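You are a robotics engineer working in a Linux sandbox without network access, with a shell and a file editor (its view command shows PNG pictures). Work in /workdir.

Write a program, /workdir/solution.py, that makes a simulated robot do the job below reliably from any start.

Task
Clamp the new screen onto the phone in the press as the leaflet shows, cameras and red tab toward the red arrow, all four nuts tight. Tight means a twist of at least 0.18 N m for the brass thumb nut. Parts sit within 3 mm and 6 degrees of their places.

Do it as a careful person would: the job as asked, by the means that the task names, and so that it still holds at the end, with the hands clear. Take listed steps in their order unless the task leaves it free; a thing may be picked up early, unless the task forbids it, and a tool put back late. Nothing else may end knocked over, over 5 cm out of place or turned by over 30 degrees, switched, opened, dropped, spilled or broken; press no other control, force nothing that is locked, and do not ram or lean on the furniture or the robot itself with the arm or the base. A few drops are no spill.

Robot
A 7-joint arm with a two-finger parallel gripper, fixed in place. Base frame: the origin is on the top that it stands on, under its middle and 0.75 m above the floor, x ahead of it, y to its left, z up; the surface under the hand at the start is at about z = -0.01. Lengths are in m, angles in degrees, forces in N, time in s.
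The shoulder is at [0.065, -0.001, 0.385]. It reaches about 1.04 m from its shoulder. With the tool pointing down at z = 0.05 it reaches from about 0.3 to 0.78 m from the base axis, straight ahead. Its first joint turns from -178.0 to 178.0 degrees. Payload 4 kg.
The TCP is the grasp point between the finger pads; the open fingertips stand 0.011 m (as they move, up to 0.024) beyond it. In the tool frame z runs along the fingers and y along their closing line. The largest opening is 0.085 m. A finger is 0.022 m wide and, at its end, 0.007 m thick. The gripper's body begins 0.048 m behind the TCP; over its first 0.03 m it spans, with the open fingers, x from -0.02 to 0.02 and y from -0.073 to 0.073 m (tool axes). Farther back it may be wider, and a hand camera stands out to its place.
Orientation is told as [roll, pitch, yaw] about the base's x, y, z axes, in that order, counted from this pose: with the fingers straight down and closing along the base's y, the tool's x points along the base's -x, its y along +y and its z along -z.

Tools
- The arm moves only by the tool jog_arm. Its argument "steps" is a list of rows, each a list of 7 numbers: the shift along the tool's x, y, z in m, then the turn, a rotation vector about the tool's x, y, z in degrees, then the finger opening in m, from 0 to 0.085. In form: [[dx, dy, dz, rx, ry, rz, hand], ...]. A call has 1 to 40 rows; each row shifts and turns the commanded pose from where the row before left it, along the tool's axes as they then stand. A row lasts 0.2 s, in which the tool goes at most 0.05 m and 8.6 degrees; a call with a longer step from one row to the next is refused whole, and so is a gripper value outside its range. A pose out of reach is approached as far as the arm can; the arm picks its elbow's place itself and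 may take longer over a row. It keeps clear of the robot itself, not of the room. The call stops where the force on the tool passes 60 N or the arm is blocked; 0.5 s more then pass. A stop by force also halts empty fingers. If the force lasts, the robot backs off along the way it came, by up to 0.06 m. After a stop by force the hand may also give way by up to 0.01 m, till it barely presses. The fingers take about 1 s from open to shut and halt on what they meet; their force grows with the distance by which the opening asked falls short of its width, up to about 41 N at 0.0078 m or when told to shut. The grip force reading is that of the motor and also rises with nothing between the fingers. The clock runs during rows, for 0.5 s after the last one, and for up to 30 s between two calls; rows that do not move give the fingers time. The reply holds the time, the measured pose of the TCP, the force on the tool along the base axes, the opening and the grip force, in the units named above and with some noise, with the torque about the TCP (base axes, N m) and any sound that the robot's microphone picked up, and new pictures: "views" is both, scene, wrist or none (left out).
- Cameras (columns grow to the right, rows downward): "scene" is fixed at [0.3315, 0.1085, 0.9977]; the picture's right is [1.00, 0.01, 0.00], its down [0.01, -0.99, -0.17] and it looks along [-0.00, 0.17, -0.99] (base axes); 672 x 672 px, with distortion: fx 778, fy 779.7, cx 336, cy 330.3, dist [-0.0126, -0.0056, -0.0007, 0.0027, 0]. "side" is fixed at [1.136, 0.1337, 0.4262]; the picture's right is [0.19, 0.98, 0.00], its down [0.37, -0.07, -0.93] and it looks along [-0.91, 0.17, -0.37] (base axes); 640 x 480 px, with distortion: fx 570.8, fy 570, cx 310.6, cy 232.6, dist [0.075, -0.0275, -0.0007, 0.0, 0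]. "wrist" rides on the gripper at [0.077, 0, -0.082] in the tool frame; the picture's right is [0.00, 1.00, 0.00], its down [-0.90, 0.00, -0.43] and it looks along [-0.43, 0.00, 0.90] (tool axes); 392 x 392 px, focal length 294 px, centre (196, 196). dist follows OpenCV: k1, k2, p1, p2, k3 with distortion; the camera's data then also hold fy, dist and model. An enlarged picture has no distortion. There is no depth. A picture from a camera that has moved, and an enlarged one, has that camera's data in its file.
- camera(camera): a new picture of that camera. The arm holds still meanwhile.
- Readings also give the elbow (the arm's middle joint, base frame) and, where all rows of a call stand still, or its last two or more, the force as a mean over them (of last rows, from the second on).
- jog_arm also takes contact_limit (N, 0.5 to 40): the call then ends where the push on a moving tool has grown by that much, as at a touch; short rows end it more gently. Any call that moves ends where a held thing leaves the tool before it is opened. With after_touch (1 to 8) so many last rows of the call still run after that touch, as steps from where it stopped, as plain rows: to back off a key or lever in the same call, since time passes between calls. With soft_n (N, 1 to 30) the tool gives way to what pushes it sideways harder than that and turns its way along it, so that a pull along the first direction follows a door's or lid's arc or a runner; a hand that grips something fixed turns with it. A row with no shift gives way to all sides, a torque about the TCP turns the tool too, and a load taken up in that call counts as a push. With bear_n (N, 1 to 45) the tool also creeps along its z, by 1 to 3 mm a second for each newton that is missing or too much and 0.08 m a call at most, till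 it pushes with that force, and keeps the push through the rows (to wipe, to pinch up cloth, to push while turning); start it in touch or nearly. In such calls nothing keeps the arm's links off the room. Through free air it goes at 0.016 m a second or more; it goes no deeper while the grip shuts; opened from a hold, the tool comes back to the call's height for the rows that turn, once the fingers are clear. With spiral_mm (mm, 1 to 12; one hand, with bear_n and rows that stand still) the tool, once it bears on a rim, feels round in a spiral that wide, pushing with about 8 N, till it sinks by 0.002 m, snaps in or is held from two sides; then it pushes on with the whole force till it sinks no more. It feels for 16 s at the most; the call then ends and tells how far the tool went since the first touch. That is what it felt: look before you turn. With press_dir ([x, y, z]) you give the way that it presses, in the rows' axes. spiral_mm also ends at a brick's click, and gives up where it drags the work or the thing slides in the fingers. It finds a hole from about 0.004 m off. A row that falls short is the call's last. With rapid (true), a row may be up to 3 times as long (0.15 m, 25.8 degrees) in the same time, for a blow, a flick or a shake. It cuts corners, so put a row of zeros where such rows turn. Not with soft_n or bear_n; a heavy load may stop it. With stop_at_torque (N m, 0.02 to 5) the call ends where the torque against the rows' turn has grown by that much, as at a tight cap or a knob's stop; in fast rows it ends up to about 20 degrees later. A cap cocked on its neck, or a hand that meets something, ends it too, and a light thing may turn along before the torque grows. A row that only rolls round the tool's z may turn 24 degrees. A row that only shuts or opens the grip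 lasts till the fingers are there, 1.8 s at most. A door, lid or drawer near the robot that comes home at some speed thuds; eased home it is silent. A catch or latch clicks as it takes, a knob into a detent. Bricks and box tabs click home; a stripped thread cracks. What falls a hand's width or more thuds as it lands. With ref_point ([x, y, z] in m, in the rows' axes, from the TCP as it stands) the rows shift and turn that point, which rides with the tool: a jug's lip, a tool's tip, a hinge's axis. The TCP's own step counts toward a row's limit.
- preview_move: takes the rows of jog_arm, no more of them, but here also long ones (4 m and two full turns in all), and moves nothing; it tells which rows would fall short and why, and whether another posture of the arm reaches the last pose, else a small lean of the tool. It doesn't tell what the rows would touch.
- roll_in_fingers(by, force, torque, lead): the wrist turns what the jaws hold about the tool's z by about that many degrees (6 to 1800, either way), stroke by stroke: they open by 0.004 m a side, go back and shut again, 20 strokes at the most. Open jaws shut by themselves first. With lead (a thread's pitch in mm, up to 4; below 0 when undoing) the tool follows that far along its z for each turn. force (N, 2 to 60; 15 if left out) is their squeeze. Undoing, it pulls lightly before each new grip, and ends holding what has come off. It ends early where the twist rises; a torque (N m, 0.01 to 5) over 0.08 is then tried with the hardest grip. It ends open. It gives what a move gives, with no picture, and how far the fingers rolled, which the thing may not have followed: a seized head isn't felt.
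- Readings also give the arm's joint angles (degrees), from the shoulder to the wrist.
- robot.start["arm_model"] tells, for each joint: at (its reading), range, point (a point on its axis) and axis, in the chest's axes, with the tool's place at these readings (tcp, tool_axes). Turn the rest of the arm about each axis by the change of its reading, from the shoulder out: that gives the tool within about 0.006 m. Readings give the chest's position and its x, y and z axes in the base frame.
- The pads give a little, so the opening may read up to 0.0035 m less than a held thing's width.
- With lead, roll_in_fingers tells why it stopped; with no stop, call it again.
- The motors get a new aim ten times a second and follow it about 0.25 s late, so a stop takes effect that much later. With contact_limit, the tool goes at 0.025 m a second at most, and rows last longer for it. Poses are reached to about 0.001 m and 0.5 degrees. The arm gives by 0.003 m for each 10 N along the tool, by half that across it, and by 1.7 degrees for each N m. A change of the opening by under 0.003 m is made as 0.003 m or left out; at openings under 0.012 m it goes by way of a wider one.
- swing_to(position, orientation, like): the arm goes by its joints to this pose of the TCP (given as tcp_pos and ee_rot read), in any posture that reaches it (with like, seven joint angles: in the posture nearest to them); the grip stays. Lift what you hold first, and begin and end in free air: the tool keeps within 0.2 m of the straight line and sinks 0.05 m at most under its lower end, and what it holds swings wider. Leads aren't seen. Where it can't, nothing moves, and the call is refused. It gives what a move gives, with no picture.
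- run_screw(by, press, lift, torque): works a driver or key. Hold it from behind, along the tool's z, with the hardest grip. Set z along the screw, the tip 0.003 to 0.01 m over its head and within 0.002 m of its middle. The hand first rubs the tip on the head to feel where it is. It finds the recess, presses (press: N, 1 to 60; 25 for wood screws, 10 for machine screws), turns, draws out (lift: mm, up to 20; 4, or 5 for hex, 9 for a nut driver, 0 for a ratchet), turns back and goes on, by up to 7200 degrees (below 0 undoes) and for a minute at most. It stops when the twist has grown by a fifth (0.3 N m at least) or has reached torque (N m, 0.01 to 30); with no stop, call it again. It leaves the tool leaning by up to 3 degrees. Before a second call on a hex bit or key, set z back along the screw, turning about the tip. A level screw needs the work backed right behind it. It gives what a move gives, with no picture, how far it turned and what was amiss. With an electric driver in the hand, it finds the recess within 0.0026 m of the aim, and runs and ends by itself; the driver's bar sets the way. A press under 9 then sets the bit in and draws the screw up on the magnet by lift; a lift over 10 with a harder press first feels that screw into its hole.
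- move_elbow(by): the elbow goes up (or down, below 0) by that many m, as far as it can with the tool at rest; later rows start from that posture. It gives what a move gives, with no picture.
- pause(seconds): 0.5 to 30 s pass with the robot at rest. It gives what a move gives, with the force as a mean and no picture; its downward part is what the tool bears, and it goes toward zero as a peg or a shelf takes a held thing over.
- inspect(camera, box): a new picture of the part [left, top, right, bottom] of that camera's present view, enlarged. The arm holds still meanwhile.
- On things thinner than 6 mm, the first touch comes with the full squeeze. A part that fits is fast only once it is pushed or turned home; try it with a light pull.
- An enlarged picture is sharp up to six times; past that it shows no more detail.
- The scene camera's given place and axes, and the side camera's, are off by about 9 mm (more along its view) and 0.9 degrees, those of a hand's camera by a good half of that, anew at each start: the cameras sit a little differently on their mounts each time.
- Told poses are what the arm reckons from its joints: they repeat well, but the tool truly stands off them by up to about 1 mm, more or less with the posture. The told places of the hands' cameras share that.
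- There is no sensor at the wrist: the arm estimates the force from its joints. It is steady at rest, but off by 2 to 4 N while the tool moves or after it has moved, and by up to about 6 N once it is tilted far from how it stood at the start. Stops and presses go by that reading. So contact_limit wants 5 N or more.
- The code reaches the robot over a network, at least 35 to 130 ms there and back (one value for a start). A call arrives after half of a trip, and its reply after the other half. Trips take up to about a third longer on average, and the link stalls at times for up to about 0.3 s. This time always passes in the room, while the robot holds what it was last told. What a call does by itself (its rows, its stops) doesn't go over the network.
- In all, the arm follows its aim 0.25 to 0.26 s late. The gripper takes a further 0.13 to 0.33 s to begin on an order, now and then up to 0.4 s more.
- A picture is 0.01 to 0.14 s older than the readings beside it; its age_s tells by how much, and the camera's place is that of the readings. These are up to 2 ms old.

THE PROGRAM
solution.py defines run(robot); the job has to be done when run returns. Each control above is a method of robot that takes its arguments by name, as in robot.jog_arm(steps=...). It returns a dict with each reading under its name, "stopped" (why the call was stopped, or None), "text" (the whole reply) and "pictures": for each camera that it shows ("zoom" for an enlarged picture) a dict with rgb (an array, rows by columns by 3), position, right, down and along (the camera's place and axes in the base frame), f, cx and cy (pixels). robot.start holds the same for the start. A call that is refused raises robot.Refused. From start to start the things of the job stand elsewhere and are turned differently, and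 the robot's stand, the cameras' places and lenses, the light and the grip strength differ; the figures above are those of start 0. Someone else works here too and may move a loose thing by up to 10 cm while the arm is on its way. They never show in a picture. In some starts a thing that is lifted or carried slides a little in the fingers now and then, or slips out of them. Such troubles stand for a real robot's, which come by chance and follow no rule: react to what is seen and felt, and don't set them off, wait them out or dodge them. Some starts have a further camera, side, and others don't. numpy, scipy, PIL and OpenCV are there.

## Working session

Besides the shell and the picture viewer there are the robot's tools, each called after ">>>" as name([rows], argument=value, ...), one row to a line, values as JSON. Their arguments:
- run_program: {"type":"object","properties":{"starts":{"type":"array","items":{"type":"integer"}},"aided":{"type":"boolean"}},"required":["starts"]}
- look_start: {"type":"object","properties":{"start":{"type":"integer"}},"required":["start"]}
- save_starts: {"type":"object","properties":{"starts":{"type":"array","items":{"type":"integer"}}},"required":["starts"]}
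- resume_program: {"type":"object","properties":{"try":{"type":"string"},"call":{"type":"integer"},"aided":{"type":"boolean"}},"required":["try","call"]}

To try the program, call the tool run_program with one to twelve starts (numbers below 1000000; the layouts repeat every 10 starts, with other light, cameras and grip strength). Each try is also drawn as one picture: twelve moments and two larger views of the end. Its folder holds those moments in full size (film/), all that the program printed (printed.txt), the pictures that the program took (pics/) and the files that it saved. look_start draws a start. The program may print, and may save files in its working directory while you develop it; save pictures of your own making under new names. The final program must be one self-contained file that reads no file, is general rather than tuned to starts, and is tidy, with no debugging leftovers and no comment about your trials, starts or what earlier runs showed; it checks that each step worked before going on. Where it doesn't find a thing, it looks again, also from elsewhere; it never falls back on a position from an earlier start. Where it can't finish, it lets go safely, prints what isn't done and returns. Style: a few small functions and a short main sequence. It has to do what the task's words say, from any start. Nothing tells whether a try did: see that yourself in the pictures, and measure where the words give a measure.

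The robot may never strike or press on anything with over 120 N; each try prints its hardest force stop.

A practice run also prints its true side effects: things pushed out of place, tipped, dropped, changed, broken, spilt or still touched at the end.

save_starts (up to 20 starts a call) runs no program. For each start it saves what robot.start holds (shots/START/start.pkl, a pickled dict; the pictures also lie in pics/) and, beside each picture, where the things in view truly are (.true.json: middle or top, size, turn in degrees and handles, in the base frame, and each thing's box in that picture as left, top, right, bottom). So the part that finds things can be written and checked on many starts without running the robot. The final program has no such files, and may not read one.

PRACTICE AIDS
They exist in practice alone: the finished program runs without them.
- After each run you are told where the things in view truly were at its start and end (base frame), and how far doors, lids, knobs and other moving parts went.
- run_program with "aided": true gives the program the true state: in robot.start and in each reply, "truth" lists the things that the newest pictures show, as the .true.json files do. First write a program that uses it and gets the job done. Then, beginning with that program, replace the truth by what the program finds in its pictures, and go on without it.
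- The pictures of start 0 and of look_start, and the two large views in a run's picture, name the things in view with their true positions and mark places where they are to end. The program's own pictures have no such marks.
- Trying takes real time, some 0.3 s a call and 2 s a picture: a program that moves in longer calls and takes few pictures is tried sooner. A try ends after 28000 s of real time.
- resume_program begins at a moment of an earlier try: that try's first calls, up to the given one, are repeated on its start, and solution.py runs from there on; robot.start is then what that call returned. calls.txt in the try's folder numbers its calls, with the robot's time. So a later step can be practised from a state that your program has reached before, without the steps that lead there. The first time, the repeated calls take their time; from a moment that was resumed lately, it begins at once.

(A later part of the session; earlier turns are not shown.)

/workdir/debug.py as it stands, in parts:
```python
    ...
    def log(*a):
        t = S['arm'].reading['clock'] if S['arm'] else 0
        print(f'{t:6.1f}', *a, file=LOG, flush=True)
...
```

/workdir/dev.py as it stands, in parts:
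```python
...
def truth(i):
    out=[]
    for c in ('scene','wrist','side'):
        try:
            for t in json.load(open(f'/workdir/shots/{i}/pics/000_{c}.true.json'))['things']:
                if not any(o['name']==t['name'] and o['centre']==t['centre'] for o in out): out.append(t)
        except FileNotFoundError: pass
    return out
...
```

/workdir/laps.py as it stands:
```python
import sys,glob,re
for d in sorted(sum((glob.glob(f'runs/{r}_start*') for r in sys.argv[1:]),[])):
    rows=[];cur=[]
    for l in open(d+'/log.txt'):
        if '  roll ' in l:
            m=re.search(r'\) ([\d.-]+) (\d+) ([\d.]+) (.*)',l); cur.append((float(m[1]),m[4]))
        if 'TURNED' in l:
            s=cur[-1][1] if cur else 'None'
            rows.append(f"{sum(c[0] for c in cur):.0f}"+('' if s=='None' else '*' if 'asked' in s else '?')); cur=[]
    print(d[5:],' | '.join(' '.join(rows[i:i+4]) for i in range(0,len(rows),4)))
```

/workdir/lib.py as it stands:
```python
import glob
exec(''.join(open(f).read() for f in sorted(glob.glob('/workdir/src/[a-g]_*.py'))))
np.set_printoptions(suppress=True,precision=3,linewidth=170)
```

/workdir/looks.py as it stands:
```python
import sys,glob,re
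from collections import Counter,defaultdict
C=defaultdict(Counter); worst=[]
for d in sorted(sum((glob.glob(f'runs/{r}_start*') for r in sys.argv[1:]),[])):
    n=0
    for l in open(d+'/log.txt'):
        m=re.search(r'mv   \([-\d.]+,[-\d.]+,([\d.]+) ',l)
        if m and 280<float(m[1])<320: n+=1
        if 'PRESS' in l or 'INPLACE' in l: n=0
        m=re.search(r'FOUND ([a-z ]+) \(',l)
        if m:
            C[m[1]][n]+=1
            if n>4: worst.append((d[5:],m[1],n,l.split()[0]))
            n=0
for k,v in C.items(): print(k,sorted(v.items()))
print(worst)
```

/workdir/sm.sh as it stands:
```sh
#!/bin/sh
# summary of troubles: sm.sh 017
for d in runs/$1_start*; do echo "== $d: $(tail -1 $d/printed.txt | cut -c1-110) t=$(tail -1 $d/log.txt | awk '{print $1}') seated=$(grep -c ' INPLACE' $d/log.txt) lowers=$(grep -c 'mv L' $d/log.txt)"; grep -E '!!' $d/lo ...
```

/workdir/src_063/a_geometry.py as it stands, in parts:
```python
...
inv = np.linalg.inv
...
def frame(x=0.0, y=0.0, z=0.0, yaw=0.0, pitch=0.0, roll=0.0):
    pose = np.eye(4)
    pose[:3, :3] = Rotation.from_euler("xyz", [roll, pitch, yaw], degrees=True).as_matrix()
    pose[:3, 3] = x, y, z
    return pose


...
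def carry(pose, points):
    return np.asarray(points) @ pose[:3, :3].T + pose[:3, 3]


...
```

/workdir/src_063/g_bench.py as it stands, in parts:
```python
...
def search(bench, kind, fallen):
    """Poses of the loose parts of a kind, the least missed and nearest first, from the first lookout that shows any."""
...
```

>>> run_program(starts=[82,83,84,85,86,87,88,89,90,91,95,1010])

```text
start 82: the program ran to its end; ended at 1377 s after 400 calls; force stops 0; side effects: none; picture: runs/063_start82/film.png
truly, at the start (base frame, m): black rubber cushion middle [0.158, 0.39, 0.003], turned 1.0 degrees; screenless phone middle [0.159, 0.298, 0.004], turned 1.0 degrees; new screen middle [0.161, 0.21, 0.002], turned 1.0 degrees; orange silicone pad middle [0.582, 0.208, 0.003], turned 9.0 degrees; pressure plate middle [0.568, 0.295, 0.005], turned 9.0 degrees; red clamp bar middle [0.556, 0.374, 0.005], turned 9.0 degrees; red clamp bar middle [0.548, 0.427, 0.005], turned 9.0 degrees; brass thumb nut middle [0.172, 0.506, -0.002], turned 42.0 degrees; brass thumb nut middle [0.304, 0.225, -0.002], turned -69.0 degrees; brass thumb nut middle [0.436, 0.253, -0.002], turned 76.0 degrees; brass thumb nut middle [0.356, 0.205, -0.002], turned -60.0 degrees; grey press parts mat middle [0.566, 0.311, -0.005], turned 9.0 degrees; sleeved phone middle [0.748, 0.228, -0.001], turned 90.0 degrees
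truly, at the end (base frame, m): black rubber cushion middle [0.344, 0.35, 0.008], turned 0.0 degrees; screenless phone middle [0.345, 0.35, 0.014], turned 0.0 degrees; new screen middle [0.345, 0.35, 0.018], turned 0.0 degrees; orange silicone pad middle [0.345, 0.35, 0.023], turned 0.0 degrees; pressure plate middle [0.345, 0.35, 0.031], turned 0.0 degrees; red clamp bar middle [0.382, 0.35, 0.041], turned 90.0 degrees; red clamp bar middle [0.306, 0.35, 0.041], turned 90.0 degrees; brass thumb nut middle [0.383, 0.302, 0.054], turned -126.0 degrees; brass thumb nut middle [0.383, 0.398, 0.054], turned -82.0 degrees; brass thumb nut middle [0.307, 0.398, 0.054], turned -10.0 degrees; brass thumb nut middle [0.307, 0.302, 0.054], turned 102.0 degrees; screen press leaflet middle [0.433, 0.589, 0.123], turned 0.0 degrees; grey phone mat middle [0.159, 0.3, -0.005], turned 1.0 degrees; grey press parts mat middle [0.566, 0.311, -0.005], turned 9.0 degrees; return label middle [0.75, 0.434, 0.043], turned 0.0 degrees; wall charger middle [0.747, 0.342, 0.001], turned 0.0 degrees
truly, parts that move: teal mailer left inner wall turns from 90 (shut) to 0 (open) degrees: 0 at the start, 0 to 0 on the way, 0 at the end
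The screen is clamped and all four nuts are tight.

start 83: the program ran to its end; ended at 1373 s after 401 calls; force stops 0; side effects: none; picture: runs/063_start83/film.png
truly, at the start (base frame, m): black rubber cushion middle [0.301, -0.111, 0.013], turned -40.0 degrees; screenless phone middle [0.242, -0.181, 0.014], turned -40.0 degrees; new screen middle [0.185, -0.248, 0.012], turned -40.0 degrees; orange silicone pad middle [0.473, -0.494, 0.013], turned -48.0 degrees; pressure plate middle [0.538, -0.434, 0.015], turned -48.0 degrees; red clamp bar middle [0.597, -0.38, 0.015], turned -48.0 degrees; red clamp bar middle [0.637, -0.344, 0.015], turned -48.0 degrees; brass thumb nut middle [0.286, -0.311, 0.008], turned 119.0 degrees; brass thumb nut middle [0.534, -0.219, 0.008], turned -75.0 degrees; brass thumb nut middle [0.354, -0.374, 0.008], turned 108.0 degrees; brass thumb nut middle [0.267, -0.382, 0.008], turned -99.0 degrees; grey phone mat middle [0.243, -0.179, 0.005], turned -40.0 degrees; grey press parts mat middle [0.549, -0.424, 0.005], turned -48.0 degrees; yellow scrap dish middle [-0.125, -0.45, 0.018], turned 45.0 degrees
truly, at the end (base frame, m): black rubber cushion middle [0.421, -0.279, 0.018], turned -45.0 degrees; screenless phone middle [0.421, -0.279, 0.023], turned -45.0 degrees; new screen middle [0.421, -0.279, 0.028], turned -45.0 degrees; orange silicone pad middle [0.421, -0.279, 0.033], turned -45.0 degrees; pressure plate middle [0.421, -0.28, 0.041], turned -45.0 degrees; red clamp bar middle [0.447, -0.306, 0.051], turned 45.0 degrees; red clamp bar middle [0.394, -0.252, 0.051], turned 45.0 degrees; brass thumb nut middle [0.36, -0.286, 0.064], turned -89.0 degrees; brass thumb nut middle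 [0.481, -0.272, 0.064], turned -164.0 degrees; brass thumb nut middle [0.428, -0.219, 0.064], turned -108.0 degrees; brass thumb nut middle [0.414, -0.34, 0.064], turned 92.0 degrees; grey press parts mat middle [0.549, -0.424, 0.005], turned -48.0 degrees; screen press leaflet middle [0.578, -0.066, 0.133], turned -43.0 degrees; grey phone mat middle [0.243, -0.179, 0.005], turned -40.0 degrees; return label middle [0.766, -0.506, 0.053], turned -45.0 degrees; wall charger middle [0.699, -0.569, 0.011], turned -45.0 degrees
The screen is clamped and all four nuts are tight.

start 84: the program ran to its end; ended at 1453 s after 393 calls; force stops 0; side effects: none; picture: runs/063_start84/film.png
truly, at the start (base frame, m): black rubber cushion middle [0.158, 0.389, 0.003], turned 2.0 degrees; screenless phone middle [0.161, 0.297, 0.004], turned 2.0 degrees; new screen middle [0.165, 0.209, 0.002], turned 2.0 degrees; orange silicone pad middle [0.536, 0.217, 0.003], turned -17.0 degrees; pressure plate middle [0.562, 0.301, 0.005], turned -17.0 degrees; red clamp bar middle [0.585, 0.378, 0.005], turned -17.0 degrees; red clamp bar middle [0.6, 0.429, 0.005], turned -17.0 degrees; brass thumb nut middle [0.391, 0.193, -0.002], turned 78.0 degrees; brass thumb nut middle [0.382, 0.474, -0.002], turned -124.0 degrees; brass thumb nut middle [0.222, 0.475, -0.002], turned -60.0 degrees; brass thumb nut middle [0.285, 0.174, -0.002], turned -36.0 degrees; screen press leaflet middle [0.386, 0.62, 0.123], turned -2.0 degrees; grey phone mat middle [0.161, 0.299, -0.005], turned 2.0 degrees
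truly, at the end (base frame, m): black rubber cushion middle [0.345, 0.35, 0.008], turned 0.0 degrees; screenless phone middle [0.345, 0.35, 0.014], turned 0.0 degrees; new screen middle [0.345, 0.35, 0.018], turned 0.0 degrees; orange silicone pad middle [0.345, 0.35, 0.023], turned 0.0 degrees; pressure plate middle [0.345, 0.35, 0.031], turned 0.0 degrees; red clamp bar middle [0.383, 0.35, 0.041], turned 90.0 degrees; red clamp bar middle [0.307, 0.35, 0.041], turned 91.0 degrees; brass thumb nut middle [0.383, 0.302, 0.054], turned -106.0 degrees; brass thumb nut middle [0.383, 0.398, 0.054], turned -129.0 degrees; brass thumb nut middle [0.307, 0.398, 0.054], turned -128.0 degrees; brass thumb nut middle [0.307, 0.302, 0.054], turned 133.0 degrees; screen press leaflet middle [0.386, 0.62, 0.123], turned -2.0 degrees; grey phone mat middle [0.161, 0.299, -0.005], turned 2.0 degrees; grey press parts mat middle [0.566, 0.316, -0.005], turned -17.0 degrees; return label middle [0.75, 0.434, 0.043], turned 0.0 degrees; wall charger middle [0.747, 0.342, 0.001], turned 0.0 degrees
The screen is clamped and all four nuts are tight.

start 85: the program ran to its end; ended at 1360 s after 398 calls; force stops 0; side effects: none; picture: runs/063_start85/film.png
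truly, at the start (base frame, m): black rubber cushion middle [0.307, -0.118, 0.013], turned -43.0 degrees; screenless phone middle [0.244, -0.185, 0.014], turned -43.0 degrees; new screen middle [0.183, -0.249, 0.012], turned -43.0 degrees; orange silicone pad middle [0.479, -0.504, 0.013], turned -38.0 degrees; pressure plate middle [0.532, -0.434, 0.015], turned -38.0 degrees; red clamp bar middle [0.581, -0.371, 0.015], turned -38.0 degrees; red clamp bar middle [0.614, -0.328, 0.015], turned -38.0 degrees; brass thumb nut middle [0.414, -0.107, 0.008], turned -4.0 degrees; brass thumb nut middle [0.313, -0.364, 0.008], turned -16.0 degrees; brass thumb nut middle [0.364, -0.423, 0.008], turned -12.0 degrees; brass thumb nut middle [0.234, -0.363, 0.008], turned 137.0 degrees; yellow scrap dish middle [-0.125, -0.45, 0.018], turned 45.0 degrees; grey phone mat middle [0.245, -0.183, 0.005], turned -43.0 degrees; curing button middle [-0.269, -0.24, 0.073], slid to -0.0 (shut 0.0, open 0.002)
truly, at the end (base frame, m): black rubber cushion middle [0.42, -0.279, 0.018], turned -45.0 degrees; screenless phone middle [0.421, -0.279, 0.024], turned -45.0 degrees; new screen middle [0.421, -0.279, 0.028], turned -45.0 degrees; orange silicone pad middle [0.421, -0.28, 0.033], turned -45.0 degrees; pressure plate middle [0.42, -0.279, 0.041], turned -45.0 degrees; red clamp bar middle [0.447, -0.306, 0.051], turned 45.0 degrees; red clamp bar middle [0.394, -0.253, 0.051], turned 45.0 degrees; brass thumb nut middle [0.414, -0.34, 0.064], turned 174.0 degrees; brass thumb nut middle [0.428, -0.219, 0.064], turned -163.0 degrees; brass thumb nut middle [0.481, -0.272, 0.064], turned -120.0 degrees; brass thumb nut middle [0.36, -0.286, 0.064], turned -51.0 degrees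; grey press parts mat middle [0.542, -0.422, 0.005], turned -38.0 degrees; screen press leaflet middle [0.623, -0.11, 0.133], turned -45.0 degrees; grey phone mat middle [0.245, -0.183, 0.005], turned -43.0 degrees; return label middle [0.766, -0.506, 0.053], turned -45.0 degrees; wall charger middle [0.699, -0.569, 0.011], turned -45.0 degrees
truly, parts that move: curing button slides from 0 (shut) to 2 (open) mm: -0 at the start, -0 to -0 on the way, -0 at the end
The screen is clamped and all four nuts are tight.

start 86: the program ran to its end; ended at 1484 s after 400 calls; force stops 0; side effects: none; picture: runs/063_start86/film.png
truly, at the start (base frame, m): black rubber cushion middle [0.12, 0.431, 0.003], turned 9.0 degrees; screenless phone middle [0.134, 0.34, 0.004], turned 9.0 degrees; new screen middle [0.147, 0.253, 0.002], turned 9.0 degrees; orange silicone pad middle [0.566, 0.229, 0.003], turned 8.0 degrees; pressure plate middle [0.554, 0.316, 0.005], turned 8.0 degrees; red clamp bar middle [0.543, 0.396, 0.005], turned 8.0 degrees; red clamp bar middle [0.536, 0.449, 0.005], turned 8.0 degrees; brass thumb nut middle [0.301, 0.151, -0.002], turned 125.0 degrees; brass thumb nut middle [0.411, 0.457, -0.002], turned -74.0 degrees; brass thumb nut middle [0.326, 0.222, -0.002], turned -63.0 degrees; brass thumb nut middle [0.419, 0.199, -0.002], turned 46.0 degrees
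truly, at the end (base frame, m): black rubber cushion middle [0.345, 0.35, 0.008], turned 0.0 degrees; screenless phone middle [0.345, 0.35, 0.013], turned 0.0 degrees; new screen middle [0.345, 0.35, 0.018], turned 0.0 degrees; orange silicone pad middle [0.345, 0.35, 0.023], turned 0.0 degrees; pressure plate middle [0.345, 0.35, 0.031], turned 0.0 degrees; red clamp bar middle [0.383, 0.349, 0.041], turned 90.0 degrees; red clamp bar middle [0.307, 0.35, 0.041], turned 90.0 degrees; brass thumb nut middle [0.383, 0.302, 0.054], turned -21.0 degrees; brass thumb nut middle [0.383, 0.398, 0.054], turned -103.0 degrees; brass thumb nut middle [0.307, 0.398, 0.054], turned 133.0 degrees; brass thumb nut middle [0.307, 0.302, 0.054], turned -142.0 degrees; screen press leaflet middle [0.332, 0.615, 0.123], turned -2.0 degrees; grey press parts mat middle [0.552, 0.332, -0.005], turned 8.0 degrees; grey phone mat middle [0.134, 0.342, -0.005], turned 9.0 degrees; return label middle [0.75, 0.434, 0.043], turned 0.0 degrees; wall charger middle [0.747, 0.342, 0.001], turned 0.0 degrees
The screen is clamped and all four nuts are tight.

start 87: the program ran to its end; ended at 1477 s after 447 calls; force stops 0; side effects: none; picture: runs/063_start87/film.png
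truly, at the start (base frame, m): black rubber cushion middle [0.151, 0.435, 0.003], turned -19.0 degrees; screenless phone middle [0.122, 0.348, 0.004], turned -19.0 degrees; new screen middle [0.094, 0.264, 0.002], turned -19.0 degrees; orange silicone pad middle [0.533, 0.204, 0.003], turned -5.0 degrees; pressure plate middle [0.541, 0.292, 0.005], turned -5.0 degrees; red clamp bar middle [0.548, 0.372, 0.005], turned -5.0 degrees; red clamp bar middle [0.553, 0.425, 0.005], turned -5.0 degrees; brass thumb nut middle [0.406, 0.22, -0.002], turned -87.0 degrees; brass thumb nut middle [0.288, 0.234, -0.002], turned 153.0 degrees; brass thumb nut middle [0.412, 0.151, -0.002], turned -64.0 degrees; brass thumb nut middle [0.349, 0.148, -0.002], turned 5.0 degrees; grey phone mat middle [0.122, 0.35, -0.005], turned -19.0 degrees; screen press leaflet middle [0.347, 0.619, 0.123], turned -1.0 degrees; screen box middle [-0.18, 0.425, 0.015], turned -4.0 degrees
truly, at the end (base frame, m): black rubber cushion middle [0.345, 0.35, 0.008], turned 0.0 degrees; screenless phone middle [0.345, 0.35, 0.013], turned 0.0 degrees; new screen middle [0.344, 0.35, 0.018], turned 0.0 degrees; orange silicone pad middle [0.345, 0.35, 0.023], turned 0.0 degrees; pressure plate middle [0.345, 0.35, 0.031], turned 0.0 degrees; red clamp bar middle [0.383, 0.351, 0.041], turned 90.0 degrees; red clamp bar middle [0.307, 0.351, 0.041], turned 91.0 degrees; brass thumb nut middle [0.307, 0.302, 0.054], turned 131.0 degrees; brass thumb nut middle [0.307, 0.398, 0.054], turned 65.0 degrees; brass thumb nut middle [0.383, 0.398, 0.054], turned -176.0 degrees; brass thumb nut middle [0.383, 0.302, 0.054], turned 179.0 degrees; grey press parts mat middle [0.542, 0.308, -0.005], turned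 -5.0 degrees; screen press leaflet middle [0.347, 0.619, 0.123], turned -1.0 degrees; grey phone mat middle [0.122, 0.349, -0.005], turned -18.0 degrees; return label middle [0.75, 0.434, 0.043], turned 0.0 degrees; wall charger middle [0.747, 0.342, 0.001], turned 0.0 degrees
truly, parts that move: teal mailer left inner wall turns from 90 (shut) to 0 (open) degrees: 0 at the start, 0 to 0 on the way, 0 at the end
The screen is clamped and all four nuts are tight.

start 88: the program ran to its end; ended at 1442 s after 407 calls; force stops 0; side effects: none; picture: runs/063_start88/film.png
truly, at the start (base frame, m): black rubber cushion middle [0.277, -0.107, 0.013], turned -48.0 degrees; screenless phone middle [0.209, -0.169, 0.014], turned -48.0 degrees; new screen middle [0.144, -0.228, 0.012], turned -48.0 degrees; orange silicone pad middle [0.465, -0.519, 0.013], turned -41.0 degrees; pressure plate middle [0.523, -0.453, 0.015], turned -41.0 degrees; red clamp bar middle [0.576, -0.393, 0.015], turned -41.0 degrees; red clamp bar middle [0.611, -0.352, 0.015], turned -41.0 degrees; brass thumb nut middle [0.281, -0.308, 0.008], turned -128.0 degrees; brass thumb nut middle [0.423, -0.121, 0.008], turned 112.0 degrees; brass thumb nut middle [0.485, -0.202, 0.008], turned 64.0 degrees; brass thumb nut middle [0.34, -0.383, 0.008], turned -3.0 degrees; grey phone mat middle [0.211, -0.167, 0.005], turned -48.0 degrees; grey press parts mat middle [0.533, -0.441, 0.005], turned -41.0 degrees
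truly, at the end (base frame, m): black rubber cushion middle [0.42, -0.279, 0.018], turned -45.0 degrees; screenless phone middle [0.421, -0.279, 0.024], turned -45.0 degrees; new screen middle [0.421, -0.279, 0.029], turned -45.0 degrees; orange silicone pad middle [0.421, -0.279, 0.033], turned -45.0 degrees; pressure plate middle [0.421, -0.279, 0.041], turned -45.0 degrees; red clamp bar middle [0.448, -0.307, 0.051], turned -135.0 degrees; red clamp bar middle [0.393, -0.252, 0.051], turned 45.0 degrees; brass thumb nut middle [0.36, -0.286, 0.064], turned 124.0 degrees; brass thumb nut middle [0.414, -0.34, 0.064], turned 16.0 degrees; brass thumb nut middle [0.482, -0.272, 0.064], turned -58.0 degrees; brass thumb nut middle [0.428, -0.218, 0.064], turned 174.0 degrees; grey press parts mat middle [0.533, -0.441, 0.005], turned -41.0 degrees; screen press leaflet middle [0.578, -0.062, 0.133], turned -46.0 degrees; grey phone mat middle [0.211, -0.167, 0.005], turned -48.0 degrees; return label middle [0.767, -0.506, 0.053], turned -45.0 degrees; wall charger middle [0.699, -0.569, 0.011], turned -45.0 degrees
truly, parts that move: curing button slides from 0 (shut) to 2 (open) mm: -0 at the start, -0 to -0 on the way, -0 at the end; teal mailer left inner wall turns from 90 (shut) to 0 (open) degrees: 0 at the start, 0 to 0 on the way, 0 at the end
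The screen is clamped and all four nuts are tight.

start 89: the program ran to its end; ended at 1804 s after 440 calls; force stops 0; side effects: none; picture: runs/063_start89/film.png
truly, at the start (base frame, m): black rubber cushion middle [0.319, -0.068, 0.013], turned -32.0 degrees; screenless phone middle [0.27, -0.146, 0.014], turned -32.0 degrees; new screen middle [0.224, -0.221, 0.012], turned -32.0 degrees; orange silicone pad middle [0.439, -0.5, 0.013], turned -60.0 degrees; pressure plate middle [0.515, -0.457, 0.015], turned -60.0 degrees; red clamp bar middle [0.584, -0.417, 0.015], turned -60.0 degrees; red clamp bar middle [0.631, -0.39, 0.015], turned -60.0 degrees; brass thumb nut middle [0.473, -0.184, 0.008], turned 97.0 degrees; brass thumb nut middle [0.305, -0.314, 0.008], turned 154.0 degrees; brass thumb nut middle [0.354, -0.34, 0.008], turned 27.0 degrees; brass thumb nut middle [0.33, -0.411, 0.008], turned -62.0 degrees; screen press leaflet middle [0.642, -0.131, 0.133], turned -47.0 degrees; grey press parts mat middle [0.529, -0.449, 0.005], turned -60.0 degrees; grey phone mat middle [0.271, -0.144, 0.005], turned -32.0 degrees
truly, at the end (base frame, m): black rubber cushion middle [0.421, -0.279, 0.018], turned -45.0 degrees; screenless phone middle [0.421, -0.28, 0.024], turned -45.0 degrees; new screen middle [0.421, -0.279, 0.029], turned -45.0 degrees; orange silicone pad middle [0.42, -0.28, 0.033], turned -45.0 degrees; pressure plate middle [0.421, -0.28, 0.041], turned -45.0 degrees; red clamp bar middle [0.448, -0.306, 0.051], turned 46.0 degrees; red clamp bar middle [0.394, -0.252, 0.051], turned 45.0 degrees; brass thumb nut middle [0.428, -0.219, 0.064], turned 46.0 degrees; brass thumb nut middle [0.36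, -0.286, 0.064], turned -62.0 degrees; brass thumb nut middle [0.481, -0.272, 0.064], turned 61.0 degrees; brass thumb nut middle [0.414, -0.34, 0.064], turned 77.0 degrees; screen press leaflet middle [0.642, -0.131, 0.133], turned -47.0 degrees; grey press parts mat middle [0.529, -0.449, 0.005], turned -60.0 degrees; grey phone mat middle [0.271, -0.144, 0.005], turned -32.0 degrees; return label middle [0.766, -0.506, 0.053], turned -45.0 degrees; wall charger middle [0.699, -0.569, 0.011], turned -45.0 degrees
The screen is clamped and all four nuts are tight.

start 90: the program ran to its end; ended at 1403 s after 433 calls; force stops 0; side effects: none; picture: runs/063_start90/film.png
truly, at the start (base frame, m): black rubber cushion middle [0.134, 0.414, 0.003], turned -1.0 degrees; screenless phone middle [0.132, 0.322, 0.004], turned -1.0 degrees; new screen middle [0.13, 0.234, 0.002], turned -1.0 degrees; orange silicone pad middle [0.58, 0.198, 0.003], turned 9.0 degrees; pressure plate middle [0.566, 0.285, 0.005], turned 9.0 degrees; red clamp bar middle [0.553, 0.364, 0.005], turned 9.0 degrees; red clamp bar middle [0.545, 0.418, 0.005], turned 9.0 degrees; brass thumb nut middle [0.263, 0.461, -0.002], turned 42.0 degrees; brass thumb nut middle [0.419, 0.463, -0.002], turned -123.0 degrees; brass thumb nut middle [0.359, 0.181, -0.002], turned -174.0 degrees; brass thumb nut middle [0.318, 0.24, -0.002], turned -26.0 degrees; screen press leaflet middle [0.327, 0.619, 0.123], turned 2.0 degrees; grey phone mat middle [0.132, 0.324, -0.005], turned -1.0 degrees; grey press parts mat middle [0.563, 0.301, -0.005], turned 9.0 degrees
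truly, at the end (base frame, m): black rubber cushion middle [0.345, 0.35, 0.008], turned 0.0 degrees; screenless phone middle [0.345, 0.35, 0.014], turned 0.0 degrees; new screen middle [0.345, 0.35, 0.018], turned 0.0 degrees; orange silicone pad middle [0.345, 0.35, 0.023], turned 0.0 degrees; pressure plate middle [0.345, 0.35, 0.031], turned 0.0 degrees; red clamp bar middle [0.383, 0.35, 0.041], turned 90.0 degrees; red clamp bar middle [0.308, 0.351, 0.041], turned 90.0 degrees; brass thumb nut middle [0.383, 0.302, 0.054], turned -140.0 degrees; brass thumb nut middle [0.383, 0.398, 0.054], turned -128.0 degrees; brass thumb nut middle [0.307, 0.302, 0.054], turned -9.0 degrees; brass thumb nut middle [0.307, 0.398, 0.054], turned -134.0 degrees; screen press leaflet middle [0.327, 0.619, 0.123], turned 2.0 degrees; grey press parts mat middle [0.563, 0.301, -0.005], turned 9.0 degrees; grey phone mat middle [0.132, 0.324, -0.005], turned -1.0 degrees; return label middle [0.75, 0.434, 0.043], turned 0.0 degrees; wall charger middle [0.747, 0.342, 0.001], turned 0.0 degrees
truly, parts that move: teal mailer left inner wall turns from 90 (shut) to 0 (open) degrees: 0 at the start, 0 to 0 on the way, 0 at the end
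The screen is clamped and all four nuts are tight.

start 91: the program ran to its end; ended at 1356 s after 390 calls; force stops 0; side effects: none; picture: runs/063_start91/film.png
truly, at the start (base frame, m): black rubber cushion middle [0.317, -0.09, 0.013], turned -39.0 degrees; screenless phone middle [0.259, -0.161, 0.014], turned -39.0 degrees; new screen middle [0.203, -0.229, 0.012], turned -39.0 degrees; orange silicone pad middle [0.48, -0.536, 0.013], turned -40.0 degrees; pressure plate middle [0.537, -0.469, 0.015], turned -40.0 degrees; red clamp bar middle [0.588, -0.408, 0.015], turned -40.0 degrees; red clamp bar middle [0.623, -0.366, 0.015], turned -40.0 degrees; brass thumb nut middle [0.33, -0.383, 0.008], turned 164.0 degrees; brass thumb nut middle [0.262, -0.35, 0.008], turned 159.0 degrees; brass thumb nut middle [0.462, -0.157, 0.008], turned 95.0 degrees; brass thumb nut middle [0.544, -0.242, 0.008], turned 113.0 degrees; screen press leaflet middle [0.607, -0.099, 0.133], turned -41.0 degrees; grey phone mat middle [0.26, -0.16, 0.005], turned -39.0 degrees; grey press parts mat middle [0.547, -0.457, 0.005], turned -40.0 degrees
truly, at the end (base frame, m): black rubber cushion middle [0.421, -0.279, 0.018], turned -45.0 degrees; screenless phone middle [0.421, -0.279, 0.024], turned -45.0 degrees; new screen middle [0.421, -0.28, 0.029], turned -45.0 degrees; orange silicone pad middle [0.421, -0.279, 0.033], turned -45.0 degrees; pressure plate middle [0.421, -0.279, 0.041], turned -45.0 degrees; red clamp bar middle [0.448, -0.305, 0.051], turned 45.0 degrees; red clamp bar middle [0.393, -0.253, 0.051], turned 46.0 degrees; brass thumb nut middle [0.36, -0.286, 0.064], turned 36.0 degrees; brass thumb nut middle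 [0.414, -0.34, 0.064], turned 49.0 degrees; brass thumb nut middle [0.428, -0.219, 0.064], turned -88.0 degrees; brass thumb nut middle [0.481, -0.272, 0.064], turned 8.0 degrees; screen press leaflet middle [0.607, -0.099, 0.133], turned -41.0 degrees; grey press parts mat middle [0.547, -0.457, 0.005], turned -40.0 degrees; grey phone mat middle [0.26, -0.16, 0.005], turned -39.0 degrees; return label middle [0.766, -0.506, 0.053], turned -45.0 degrees; wall charger middle [0.699, -0.569, 0.011], turned -45.0 degrees
truly, parts that move: teal mailer left inner wall turns from 90 (shut) to 0 (open) degrees: 0 at the start, 0 to 0 on the way, 0 at the end
The screen is clamped and all four nuts are tight.

start 95: the program ran to its end; ended at 1424 s after 424 calls; force stops 0; side effects: none; picture: runs/063_start95/film.png
truly, at the start (base frame, m): black rubber cushion middle [0.307, -0.118, 0.013], turned -43.0 degrees; screenless phone middle [0.244, -0.185, 0.014], turned -43.0 degrees; new screen middle [0.183, -0.249, 0.012], turned -43.0 degrees; orange silicone pad middle [0.479, -0.504, 0.013], turned -38.0 degrees; pressure plate middle [0.532, -0.434, 0.015], turned -38.0 degrees; red clamp bar middle [0.581, -0.371, 0.015], turned -38.0 degrees; red clamp bar middle [0.614, -0.328, 0.015], turned -38.0 degrees; brass thumb nut middle [0.414, -0.107, 0.008], turned -4.0 degrees; brass thumb nut middle [0.313, -0.364, 0.008], turned -16.0 degrees; brass thumb nut middle [0.364, -0.423, 0.008], turned -12.0 degrees; brass thumb nut middle [0.234, -0.363, 0.008], turned 137.0 degrees; grey press parts mat middle [0.542, -0.422, 0.005], turned -38.0 degrees; grey phone mat middle [0.245, -0.183, 0.005], turned -43.0 degrees; screen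 press leaflet middle [0.623, -0.11, 0.133], turned -45.0 degrees
truly, at the end (base frame, m): black rubber cushion middle [0.421, -0.279, 0.018], turned -45.0 degrees; screenless phone middle [0.421, -0.279, 0.024], turned -45.0 degrees; new screen middle [0.421, -0.28, 0.028], turned -45.0 degrees; orange silicone pad middle [0.421, -0.279, 0.033], turned -45.0 degrees; pressure plate middle [0.421, -0.28, 0.041], turned -45.0 degrees; red clamp bar middle [0.447, -0.305, 0.051], turned 45.0 degrees; red clamp bar middle [0.394, -0.252, 0.051], turned 46.0 degrees; brass thumb nut middle [0.414, -0.34, 0.064], turned 177.0 degrees; brass thumb nut middle [0.428, -0.218, 0.064], turned -177.0 degrees; brass thumb nut middle [0.482, -0.272, 0.064], turned -122.0 degrees; brass thumb nut middle [0.36, -0.286, 0.064], turned -68.0 degrees; grey press parts mat middle [0.542, -0.422, 0.005], turned -38.0 degrees; screen press leaflet middle [0.623, -0.11, 0.133], turned -45.0 degrees; grey phone mat middle [0.245, -0.183, 0.005], turned -43.0 degrees; return label middle [0.767, -0.506, 0.053], turned -45.0 degrees; wall charger middle [0.699, -0.569, 0.011], turned -45.0 degrees
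The screen is clamped and all four nuts are tight.

start 1010: the program ran to its end; ended at 1407 s after 440 calls; force stops 0; side effects: none; picture: runs/063_start1010/film.png
truly, at the start (base frame, m): black rubber cushion middle [0.134, 0.414, 0.003], turned -1.0 degrees; screenless phone middle [0.132, 0.322, 0.004], turned -1.0 degrees; new screen middle [0.13, 0.234, 0.002], turned -1.0 degrees; orange silicone pad middle [0.58, 0.198, 0.003], turned 9.0 degrees; pressure plate middle [0.566, 0.285, 0.005], turned 9.0 degrees; red clamp bar middle [0.554, 0.364, 0.005], turned 9.0 degrees; red clamp bar middle [0.545, 0.417, 0.005], turned 9.0 degrees; brass thumb nut middle [0.263, 0.461, -0.002], turned 42.0 degrees; brass thumb nut middle [0.419, 0.463, -0.002], turned -123.0 degrees; brass thumb nut middle [0.359, 0.181, -0.002], turned -174.0 degrees; brass thumb nut middle [0.318, 0.24, -0.002], turned -26.0 degrees; grey press parts mat middle [0.563, 0.301, -0.005], turned 9.0 degrees; screen press leaflet middle [0.328, 0.619, 0.123], turned 2.0 degrees; return label middle [0.75, 0.434, 0.043], turned 0.0 degrees; wall charger middle [0.747, 0.342, 0.001], turned 0.0 degrees; steel label block middle [0.75, 0.451, 0.016], turned 0.0 degrees
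truly, at the end (base frame, m): black rubber cushion middle [0.345, 0.35, 0.008], turned 0.0 degrees; screenless phone middle [0.345, 0.35, 0.014], turned 0.0 degrees; new screen middle [0.345, 0.35, 0.019], turned 0.0 degrees; orange silicone pad middle [0.345, 0.35, 0.023], turned 0.0 degrees; pressure plate middle [0.345, 0.35, 0.031], turned 0.0 degrees; red clamp bar middle [0.383, 0.351, 0.041], turned 91.0 degrees; red clamp bar middle [0.308, 0.349, 0.041], turned 90.0 degrees; brass thumb nut middle [0.383, 0.302, 0.054], turned 180.0 degrees; brass thumb nut middle [0.383, 0.398, 0.054], turned -77.0 degrees; brass thumb nut middle [0.307, 0.302, 0.054], turned -12.0 degrees; brass thumb nut middle [0.307, 0.398, 0.054], turned 4.0 degrees; screen press leaflet middle [0.328, 0.619, 0.123], turned 2.0 degrees; grey press parts mat middle [0.563, 0.301, -0.005], turned 9.0 degrees; grey phone mat middle [0.132, 0.324, -0.005], turned -1.0 degrees; return label middle [0.75, 0.434, 0.043], turned 0.0 degrees; wall charger middle [0.747, 0.342, 0.001], turned 0.0 degrees
truly, parts that move: teal mailer left inner wall turns from 90 (shut) to 0 (open) degrees: 0 at the start, 0 to 0 on the way, 0 at the end
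The screen is clamped and all four nuts are tight.
```

```bash
cd /workdir; ./sm.sh 063 8 | grep -v '^==.*xxx' | sed 's/The screen is clamped and all four nuts are tight.//' ; python3 laps.py 063; python3 looks.py 063; grep -E 'roll' runs/063_start89/log.txt | tail -28 | cut -c1-120
```

```text
== runs/063_start1010:  t=1406.8 seated=15 lowers=50
 133.2 !! ASIDE
 133.2 !! the new screen could not be taken by its middle
 663.0 !! the thumb nut is not where it was seen
== runs/063_start82:  t=1376.6 seated=15 lowers=47
== runs/063_start83:  t=1372.4 seated=15 lowers=47
 616.7 !! the thumb nut is not where it was seen
== runs/063_start84:  t=1453.0 seated=15 lowers=47
== runs/063_start85:  t=1359.4 seated=15 lowers=47
== runs/063_start86:  t=1482.9 seated=15 lowers=49
== runs/063_start87:  t=1476.2 seated=15 lowers=50
 128.3 !! ASIDE
 128.3 !! the new screen could not be taken by its middle
== runs/063_start88:  t=1441.8 seated=15 lowers=47
== runs/063_start89:  t=1803.7 seated=15 lowers=56
== runs/063_start90:  t=1403.0 seated=15 lowers=51
 118.1 !! ASIDE
 118.1 !! the new screen could not be taken by its middle
== runs/063_start91:  t=1355.7 seated=15 lowers=47
== runs/063_start95:  t=1423.8 seated=15 lowers=52
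063_start1010 1800 1800 2160 2160 | 402* 376* 17* 200* | 2* 12* 22* 21* | 2* 18* 44* 22*
063_start82 1800 1800 2160 2160 | 461* 494* 136* 138* | 12* 34* 68* 11* | 12* 44* 11* 12*
063_start83 1800 1800 2160 2160 | 456* 493* 183* 131* | 2* 44* 11* 12* | 2* 212* 22* 21*
063_start84 1800 1800 2160 2160 | 468* 494* 158* 136* | 11* 162* 61* 171* | 12* 300 226* 48*
063_start85 1800 1800 2160 2160 | 456* 484* 184* 186* | 2* 1* 38* 2* | 2* 1* 29* 18*
063_start86 1800 1800 2160 2160 | 487* 690* 183* 158* | 45* 22* 12* 22* | 39* 300 44* 46*
063_start87 1800 1800 2160 2160 | 453* 494* 183* 351* | 61* 69* 41* 22* | 18* 2* 41* 22*
063_start88 1800 1800 2160 2160 | 467* 561* 200* 213* | 39* 38* 211* 1* | 39* 108* 198* 2*
063_start89 1800 1800 2160 2160 | 383* 381* 700 213* | 2* 273* 45* 48* | 200* 272* 300 39* | 2* 22* 300 39* | 199* 21* 48* 39*
063_start90 1800 1800 2160 2160 | 461* 485* 151* 113* | 11* 11* 26* 33* | 12* 11* 30* 22*
063_start91 1800 1800 2160 2160 | 442* 567* 170* 177* | 11* 12* 41* 2* | 11* 12* 36* 11*
063_start95 1800 1800 2160 2160 | 456* 492* 161* 178* | 2* 212* 78* 60* | 11* 12* 37* 22*
black cushion [(1, 12)]
phone [(1, 12)]
new screen [(1, 15)]
orange pad [(4, 12)]
pressure plate [(1, 12)]
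clamp bar [(1, 24)]
thumb nut [(1, 40), (2, 7), (3, 3)]
[]
 617.3   roll (427.7,-219.1,86.5 y134.20 t0.14) 160.0 3 0.0376 None
 711.9   roll (359.1,-286.1,88.3 y104.70 t0.70) 930.0 6 0.0393 None
 772.3   roll (359.3,-286.3,86.9 y94.20 t0.22) 730.0 5 0.0388 None
 818.3   roll (359.1,-286.0,84.4 y134.30 t0.10) 500.0 4 0.0396 None
 915.6   roll (413.1,-340.4,87.6 y114.70 t0.36) 920.0 6 0.0376 None
 976.3   roll (413.0,-339.9,86.3 y105.00 t0.41) 730.0 5 0.0376 None
1023.1   roll (412.5,-339.5,85.7 y135.00 t0.63) 510.0 4 0.0376 None
1081.7   roll (481.0,-272.5,84.1 y-97.80 t0.63) 383.0 5 0.0376 the twist at the wrist rose to the torque asked for
1132.0   roll (427.4,-218.9,83.7 y-68.70 t0.45) 381.0 5 0.0364 the twist at the wrist rose to the torque asked for
1206.3   roll (359.8,-286.3,86.4 y-169.80 t0.58) 470.0 8 0.0388 None
1230.2   roll (359.4,-286.2,84.0 y140.80 t0.41) 230.0 3 0.0393 None
1271.9   roll (413.0,-339.8,85.0 y-81.00 t0.22) 213.0 4 0.0376 the twist at the wrist rose to the torque asked for
1290.6   roll (481.1,-272.8,85.4 y-53.90 t0.20) 2.0 2 0.0376 the twist at the wrist rose to the torque asked for
1359.6   roll (428.1,-218.7,85.9 y21.80 t0.41) 273.0 7 0.0396 the twist at the wrist rose to the torque asked for
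1382.0   roll (359.8,-286.8,84.4 y-35.40 t0.22) 45.0 2 0.0396 the twist at the wrist rose to the torque asked for
1403.9   roll (413.8,-340.9,85.5 y-37.80 t0.40) 48.0 2 0.0384 the twist at the wrist rose to the torque asked for
1448.9   roll (481.1,-272.4,86.2 y-98.20 t0.22) 200.0 5 0.0376 the twist at the wrist rose to the torque asked for
1517.1   roll (427.3,-218.8,85.5 y21.50 t0.82) 272.0 7 0.0396 the twist at the wrist rose to the torque asked for
1560.8   roll (358.4,-286.6,85.7 y-165.40 t0.14) 300.0 5 0.0384 None
1587.3   roll (413.9,-341.0,84.4 y-37.60 t0.22) 39.0 2 0.0388 the twist at the wrist rose to the torque asked for
1605.6   roll (481.4,-273.3,84.6 y-53.50 t0.22) 2.0 2 0.0376 the twist at the wrist rose to the torque asked for
1625.3   roll (427.7,-219.5,84.9 y-68.60 t0.00) 22.0 2 0.0396 the twist at the wrist rose to the torque asked for
1665.7   roll (359.8,-287.0,85.5 y-170.00 t0.22) 300.0 5 0.0381 None
1691.1   roll (413.8,-341.0,84.6 y-37.30 t0.50) 39.0 2 0.0384 the twist at the wrist rose to the torque asked for
1736.1   roll (481.0,-272.6,85.8 y-98.70 t0.20) 199.0 5 0.0376 the twist at the wrist rose to the torque asked for
1756.7   roll (427.8,-219.8,84.7 y-71.20 t0.51) 21.0 2 0.0388 the twist at the wrist rose to the torque asked for
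1778.8   roll (360.1,-286.6,84.6 y-41.40 t0.22) 48.0 2 0.0376 the twist at the wrist rose to the torque asked for
1801.0   roll (412.6,-340.1,85.2 y-37.60 t0.10) 39.0 2 0.0388 the twist at the wrist rose to the torque asked for
```

```bash
cd /workdir && cat > moved.py <<'E'
from dev import *
from lib import *
import glob,re
N={'black rubber cushion':'black cushion','screenless phone':'phone','new screen':'new screen','orange silicone pad':'orange pad','pressure plate':'pressure plate','red clamp bar':'clamp bar','brass thumb nut':'thumb nut'}
tot=0
for d in sorted(sum((glob.glob(f'runs/{r}_start*') for r in ('017','025','029','041','048','056','063')),[])):
    n=int(d.split('start')[1]); P=frame(.345,.35,.006,0) if n%10 in (0,2,4,6,7) else frame(.421,-.279,.016,-45)
    try: L=open(d+'/log.txt').read().split('\n')
    except: continue
    tot+=1
    T=[(N[t['name']],np.array(t['centre'])) for t in truth(n%10) if t['name'] in N]; dirty=False
    for l in L:
        if ' INPLACE' in l: dirty=False
        m=re.search(r'PICKED ([a-z ]+) \(([-\d.]+),([-\d.]+)',l)
        if m:
            p=np.array([float(m[2]),float(m[3])])/1e3
            ds=sorted((np.linalg.norm(c[:2]-p),tuple(c)) for k,c in T if k==m[1])
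            if ds[0][0]>.006 and not dirty:
                a,b=carry(inv(P),[*ds[0][1]])[:2],carry(inv(P),[*p,0])[:2]; print(d[5:],l.split()[0],m[1],round(ds[0][0]*1e3),(a*1e3).round(),(b*1e3).round())
            dirty=True
print(tot)
E
python3 moved.py
```

```text
017_start10 651.8 thumb nut 51 [ -27. -110.] [-75. -95.]
017_start17 732.2 thumb nut 63 [ -57. -117.] [-120. -117.]
025_start24 110.8 new screen 69 [-180. -141.] [-138.  -86.]
025_start25 115.2 new screen 10 [-190. -147.] [-180. -149.]
025_start26 115.4 new screen 20 [-198.  -97.] [-188.  -79.]
025_start26 652.2 thumb nut 16 [ -19. -128.] [  -5. -136.]
025_start27 118.6 new screen 21 [-251.  -86.] [-242.  -67.]
025_start28 129.3 new screen 49 [-232. -160.] [-184. -171.]
029_start30 111.0 new screen 29 [-215. -116.] [-202.  -90.]
029_start31 120.5 new screen 21 [-190. -119.] [-169. -120.]
029_start31 473.1 thumb nut 56 [ 61. 113.] [  5. 115.]
029_start32 113.4 new screen 68 [-184. -140.] [-142.  -86.]
029_start32 887.9 thumb nut 54 [ 91. -97.] [ 132. -132.]
029_start34 110.9 new screen 70 [-180. -141.] [-137.  -86.]
029_start35 109.4 new screen 10 [-190. -147.] [-180. -148.]
029_start36 115.6 new screen 20 [-198.  -97.] [-187.  -80.]
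029_start37 113.5 new screen 21 [-251.  -86.] [-242.  -67.]
029_start38 112.2 new screen 40 [-232. -160.] [-193. -169.]
029_start38 645.1 clamp bar 85 [190.  29.] [112.  -3.]
041_start50 121.0 new screen 29 [-215. -116.] [-201.  -90.]
041_start50 887.9 thumb nut 97 [ -27. -110.] [ -86. -187.]
041_start51 109.0 new screen 21 [-190. -119.] [-169. -120.]
041_start52 122.5 new screen 69 [-184. -140.] [-142.  -85.]
041_start54 119.8 new screen 71 [-180. -141.] [-137.  -84.]
041_start55 123.0 new screen 8 [-190. -147.] [-182. -148.]
041_start56 113.0 new screen 20 [-198.  -97.] [-188.  -80.]
041_start57 117.6 new screen 20 [-251.  -86.] [-243.  -68.]
041_start58 114.1 new screen 49 [-232. -160.] [-184. -171.]
048_start60 112.5 new screen 31 [-215. -116.] [-200.  -88.]
048_start61 110.5 new screen 21 [-190. -119.] [-168. -121.]
048_start62 117.0 new screen 70 [-184. -140.] [-142.  -84.]
048_start64 117.3 new screen 70 [-180. -141.] [-137.  -85.]
048_start65 111.9 new screen 9 [-190. -147.] [-181. -148.]
048_start66 160.7 new screen 20 [-198.  -97.] [-188.  -80.]
048_start67 119.7 new screen 21 [-251.  -86.] [-241.  -68.]
048_start68 112.7 new screen 48 [-232. -160.] [-185. -171.]
056_start70 121.8 new screen 29 [-215. -116.] [-202.  -89.]
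056_start71 113.3 new screen 21 [-190. -119.] [-168. -120.]
056_start71 301.0 thumb nut 42 [-57. 115.] [-16. 124.]
056_start72 117.5 new screen 69 [-184. -140.] [-142.  -85.]
056_start74 114.6 new screen 70 [-180. -141.] [-138.  -86.]
056_start74 459.4 thumb nut 53 [-123.  125.] [-176.  126.]
056_start76 121.0 new screen 20 [-198.  -97.] [-187.  -79.]
056_start77 116.4 new screen 21 [-251.  -86.] [-242.  -66.]
056_start78 119.1 new screen 50 [-232. -160.] [-183. -171.]
056_start80 130.2 new screen 39 [-215. -116.] [-196.  -82.]
056_start81 115.3 new screen 20 [-190. -119.] [-169. -119.]
056_start81 314.1 clamp bar 31 [204.  81.] [235.  86.]
063_start1010 126.6 new screen 31 [-215. -116.] [-200.  -88.]
063_start1010 677.6 thumb nut 67 [  14. -169.] [  75. -141.]
063_start82 111.4 new screen 69 [-184. -140.] [-143.  -85.]
063_start83 631.4 thumb nut 6 [  20. -115.] [  18. -120.]
063_start84 114.0 new screen 68 [-180. -141.] [-139.  -87.]
063_start85 114.5 new screen 8 [-190. -147.] [-181. -148.]
063_start86 123.5 new screen 20 [-198.  -97.] [-189.  -79.]
063_start87 120.4 new screen 20 [-251.  -86.] [-242.  -68.]
063_start88 120.7 new screen 50 [-232. -160.] [-184. -171.]
063_start90 111.9 new screen 30 [-215. -116.] [-202.  -89.]
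063_start91 110.8 new screen 19 [-190. -119.] [-170. -120.]
063_start95 120.8 new screen 8 [-190. -147.] [-181. -149.]
70
```

```bash
cd /workdir && cat > slips.py <<'E'
import sys,glob,re
for d in sorted(sum((glob.glob(f'runs/{r}_start*') for r in sys.argv[1:]),[])):
    try: L=open(d+'/log.txt').read().split('\n')
    except: continue
    last=None;mv=None
    for i,l in enumerate(L):
        if 'PICKED' in l: last=l
        if '  mv' in l: mv=l
        if '!! carry_in' in l and ('left the tool' in l or 'slipped' in l or 'shifted' in l or 'missed' in l or 'does not go' in l):
            nxt=next((x for x in L[i:] if 'FOUND' in x or ' INPLACE' in x),'')
            print(d[5:],l.split()[0],re.sub(r' +',' ',last)[6:60].split('hold')[0].replace('PICKED',''),'|',l[19:60].replace('stopped in ',''),'| goal',re.search(r'\(.*?\)',mv)[0].split(' ')[0],'|',re.sub(r' +',' ',nxt[6:])[:60])
E
python3 slips.py 017 025 029 041 048 056 063; cat inject.py
```

```text
017_start10 109.3   new screen (128.9,233.2,1.9 y-1.29 t0.00)  | row 5: the held thing left the | goal (154.5,321.2,29.6 |  FOUND new screen (131.6,310.7,1.8 y-4.64 t0.00)
017_start11 321.5   clamp bar (622.8,-365.7,19.5 y-39.99 t0.00) ho | the clamp bar does not go in | goal (622.6,-365.5,43.6 |  FOUND clamp bar (624.5,-364.5,19.6 y-40.02 t0.00)
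017_start11 374.4   clamp bar (623.3,-364.4,19.8 y-39.90 t0.00) ho | the clamp bar does not go in | goal (622.8,-364.0,45.1 |  FOUND clamp bar (624.0,-363.0,19.6 y-40.33 t0.00)
017_start11 426.4   clamp bar (623.2,-363.3,19.6 y-40.21 t0.00) ho | the clamp bar does not go in | goal (623.1,-363.2,43.2 |  FOUND clamp bar (624.4,-362.0,19.4 y-40.58 t0.00)
017_start11 479.3   clamp bar (623.4,-362.3,19.8 y-40.44 t0.00) ho | the clamp bar does not go in | goal (623.1,-362.0,45.1 |  FOUND clamp bar (624.9,-360.4,19.4 y-40.45 t0.00)
017_start11 530.5   clamp bar (624.2,-360.7,20.4 y-40.37 t0.00) ho | the clamp bar does not go in | goal (624.3,-360.8,44.5 | 
017_start14 301.0   phone (345.0,351.8,27.4 y-0.13 t8.50)  | row 3: the held thing left the | goal (344.2,351.6,90.5 |  FOUND phone (348.2,349.8,21.4 y-0.78 t8.23)
017_start16 77.2  black cushion (120.0,430.7,5.3 y8.57 t0.00) hol | the black cushion does not go in | goal (121.7,431.0,28.2 |  FOUND black cushion (123.3,431.3,5.7 y8.72 t0.00)
017_start17 251.8   pressure plate (539.7,291.4,10.1 y174.75 t0.00 | row 3: the held thing left the | goal (539.7,291.5,64.8 |  FOUND pressure plate (540.1,292.5,9.3 y175.71 t0.00)
025_start25 634.9   thumb nut (363.4,-424.0,16.3 y-45.10 t0.10) ho | row 4: the held thing left the | goal (363.6,-424.0,113.2 |  FOUND thumb nut (363.8,-422.4,16.6 y-45.14 t0.00)
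025_start29 140.6   new screen (223.8,-220.0,13.1 y-31.80 t0.32) h | the new screen has shifted in the fingers | goal (223.4,-220.3,41.3 |  FOUND new screen (224.0,-220.2,8.8 y-31.86 t0.00) (233.9,-2
029_start38 208.6   clamp bar (575.6,-391.6,20.2 y-41.10 t0.10) ho | row 4: the held thing left the | goal (575.1,-392.0,106.4 |  FOUND clamp bar (576.5,-389.2,35.4 y-41.35 t12.64) (612.8,-
029_start38 261.5   clamp bar (577.0,-390.0,20.1 y-41.30 t0.00) ho | row 8: the held thing left the | goal (447.3,-306.0,106.4 |  FOUND clamp bar (507.8,-361.0,38.0 y53.84 t17.99)
041_start51 174.4   pressure plate (537.0,-468.3,20.6 y-40.00 t0.2 | row 4: the held thing left the | goal (513.2,-371.3,74.8 |  FOUND pressure plate (517.4,-398.5,22.8 y-43.06 t14.00)
041_start51 646.5   thumb nut (329.6,-381.1,14.2 y-45.00 t0.14) ho | row 5: the held thing left the | goal (329.4,-381.3,112.9 |  FOUND thumb nut (317.7,-395.7,15.8 y-44.93 t0.00) (262.0,-3
041_start55 68.4  black cushion (307.6,-117.3,15.5 y-43.60 t0.20) | the black cushion has shifted in the fing | goal (421.2,-279.7,27.2 |  INPLACE black cushion [0.2 0.1 0.4] [0. 0. 0.1]
048_start66 87.9  phone (134.0,339.0,7.4 y8.90 t0.14)  | row 4: the held thing left the | goal (216.0,349.7,60.6 |  FOUND phone (203.5,345.6,10.6 y4.34 t4.45)
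048_start66 879.6   thumb nut (301.6,150.1,5.9 y-0.30 t0.14)  | row 5: the held thing left the | goal (383.5,301.9,103.2 |  FOUND thumb nut (341.1,215.3,6.0 y0.04 t0.00)
048_start67 280.9   clamp bar (552.6,424.7,8.3 y174.30 t0.22)  | row 4: the held thing left the | goal (552.4,424.5,95.9 |  FOUND clamp bar (549.3,395.8,33.1 y173.41 t36.74)
056_start71 181.3   pressure plate (537.2,-468.8,19.6 y-39.70 t0.1 | row 1: the held thing left the | goal (512.8,-371.1,74.7 |  FOUND pressure plate (539.6,-469.2,19.9 y-39.24 t0.00)
056_start81 207.3   clamp bar (588.0,-408.7,20.1 y-39.80 t0.10) ho | row 4: the held thing left the | goal (588.0,-408.8,106.4 |  FOUND clamp bar (608.2,-385.6,10.0 y-39.62 t3.55) (622.5,-3


# ================= DEV: drop each part once on its way =================
def _inject(kinds, nuts=4):
    import random
    G = globals(); S = dict(at=None, seen=set(), n=0)
    real_pick, real_fit, real_jog = G['pick_up'], G['fit'], Arm.jog
    def fit(bench, kind, place):
        S.update(armed=kind in kinds, at=None, place=place)
        real_fit(bench, kind, place)
    def pick_up(bench, kind, part, others):
        hold = real_pick(bench, kind, part, others)
        if S['armed']:
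            random.seed(int(part[0, 3] * 1e7))
            S.update(armed=False, at=random.randint(1, 17 if kind not in (NUT, BAR) else 13), kind=kind)
        return hold
    def jog(arm, rows, **o):
        if S['at'] is not None and arm.opening == 0:
            k = S['at']
            if k < len(rows):
                S['at'] = None
                k = max(0, k - 2)
                rows = [r[:6] + [S['kind'].width + 0.007 if i >= k else 0] for i, r in enumerate(rows[:k + 3])]
                real_jog(arm, rows, **o)
                arm.reading['stopped'] = 'DROPPED BY HARNESS'
                _log('!! DROP', S['kind'].name, offset_of(inv(S['place']) @ arm.pose)[0] * 1e3)
                return
            S['at'] = k - len(rows)
        real_jog(arm, rows, **o)
    def let_go(bench, real=G['let_go']):
        S['at'] = None
        real(bench)
    def turn_nut(bench, nut, by, squeeze):
        S['n'] += 1
        if S['n'] == nuts: raise Trouble('short run')
        return False
    G.update(fit=fit, pick_up=pick_up, let_go=let_go, turn_nut=turn_nut); Arm.jog = jog
_inject((CUSHION, PHONE, SCREEN, PAD, PLATE, BAR, NUT))
```

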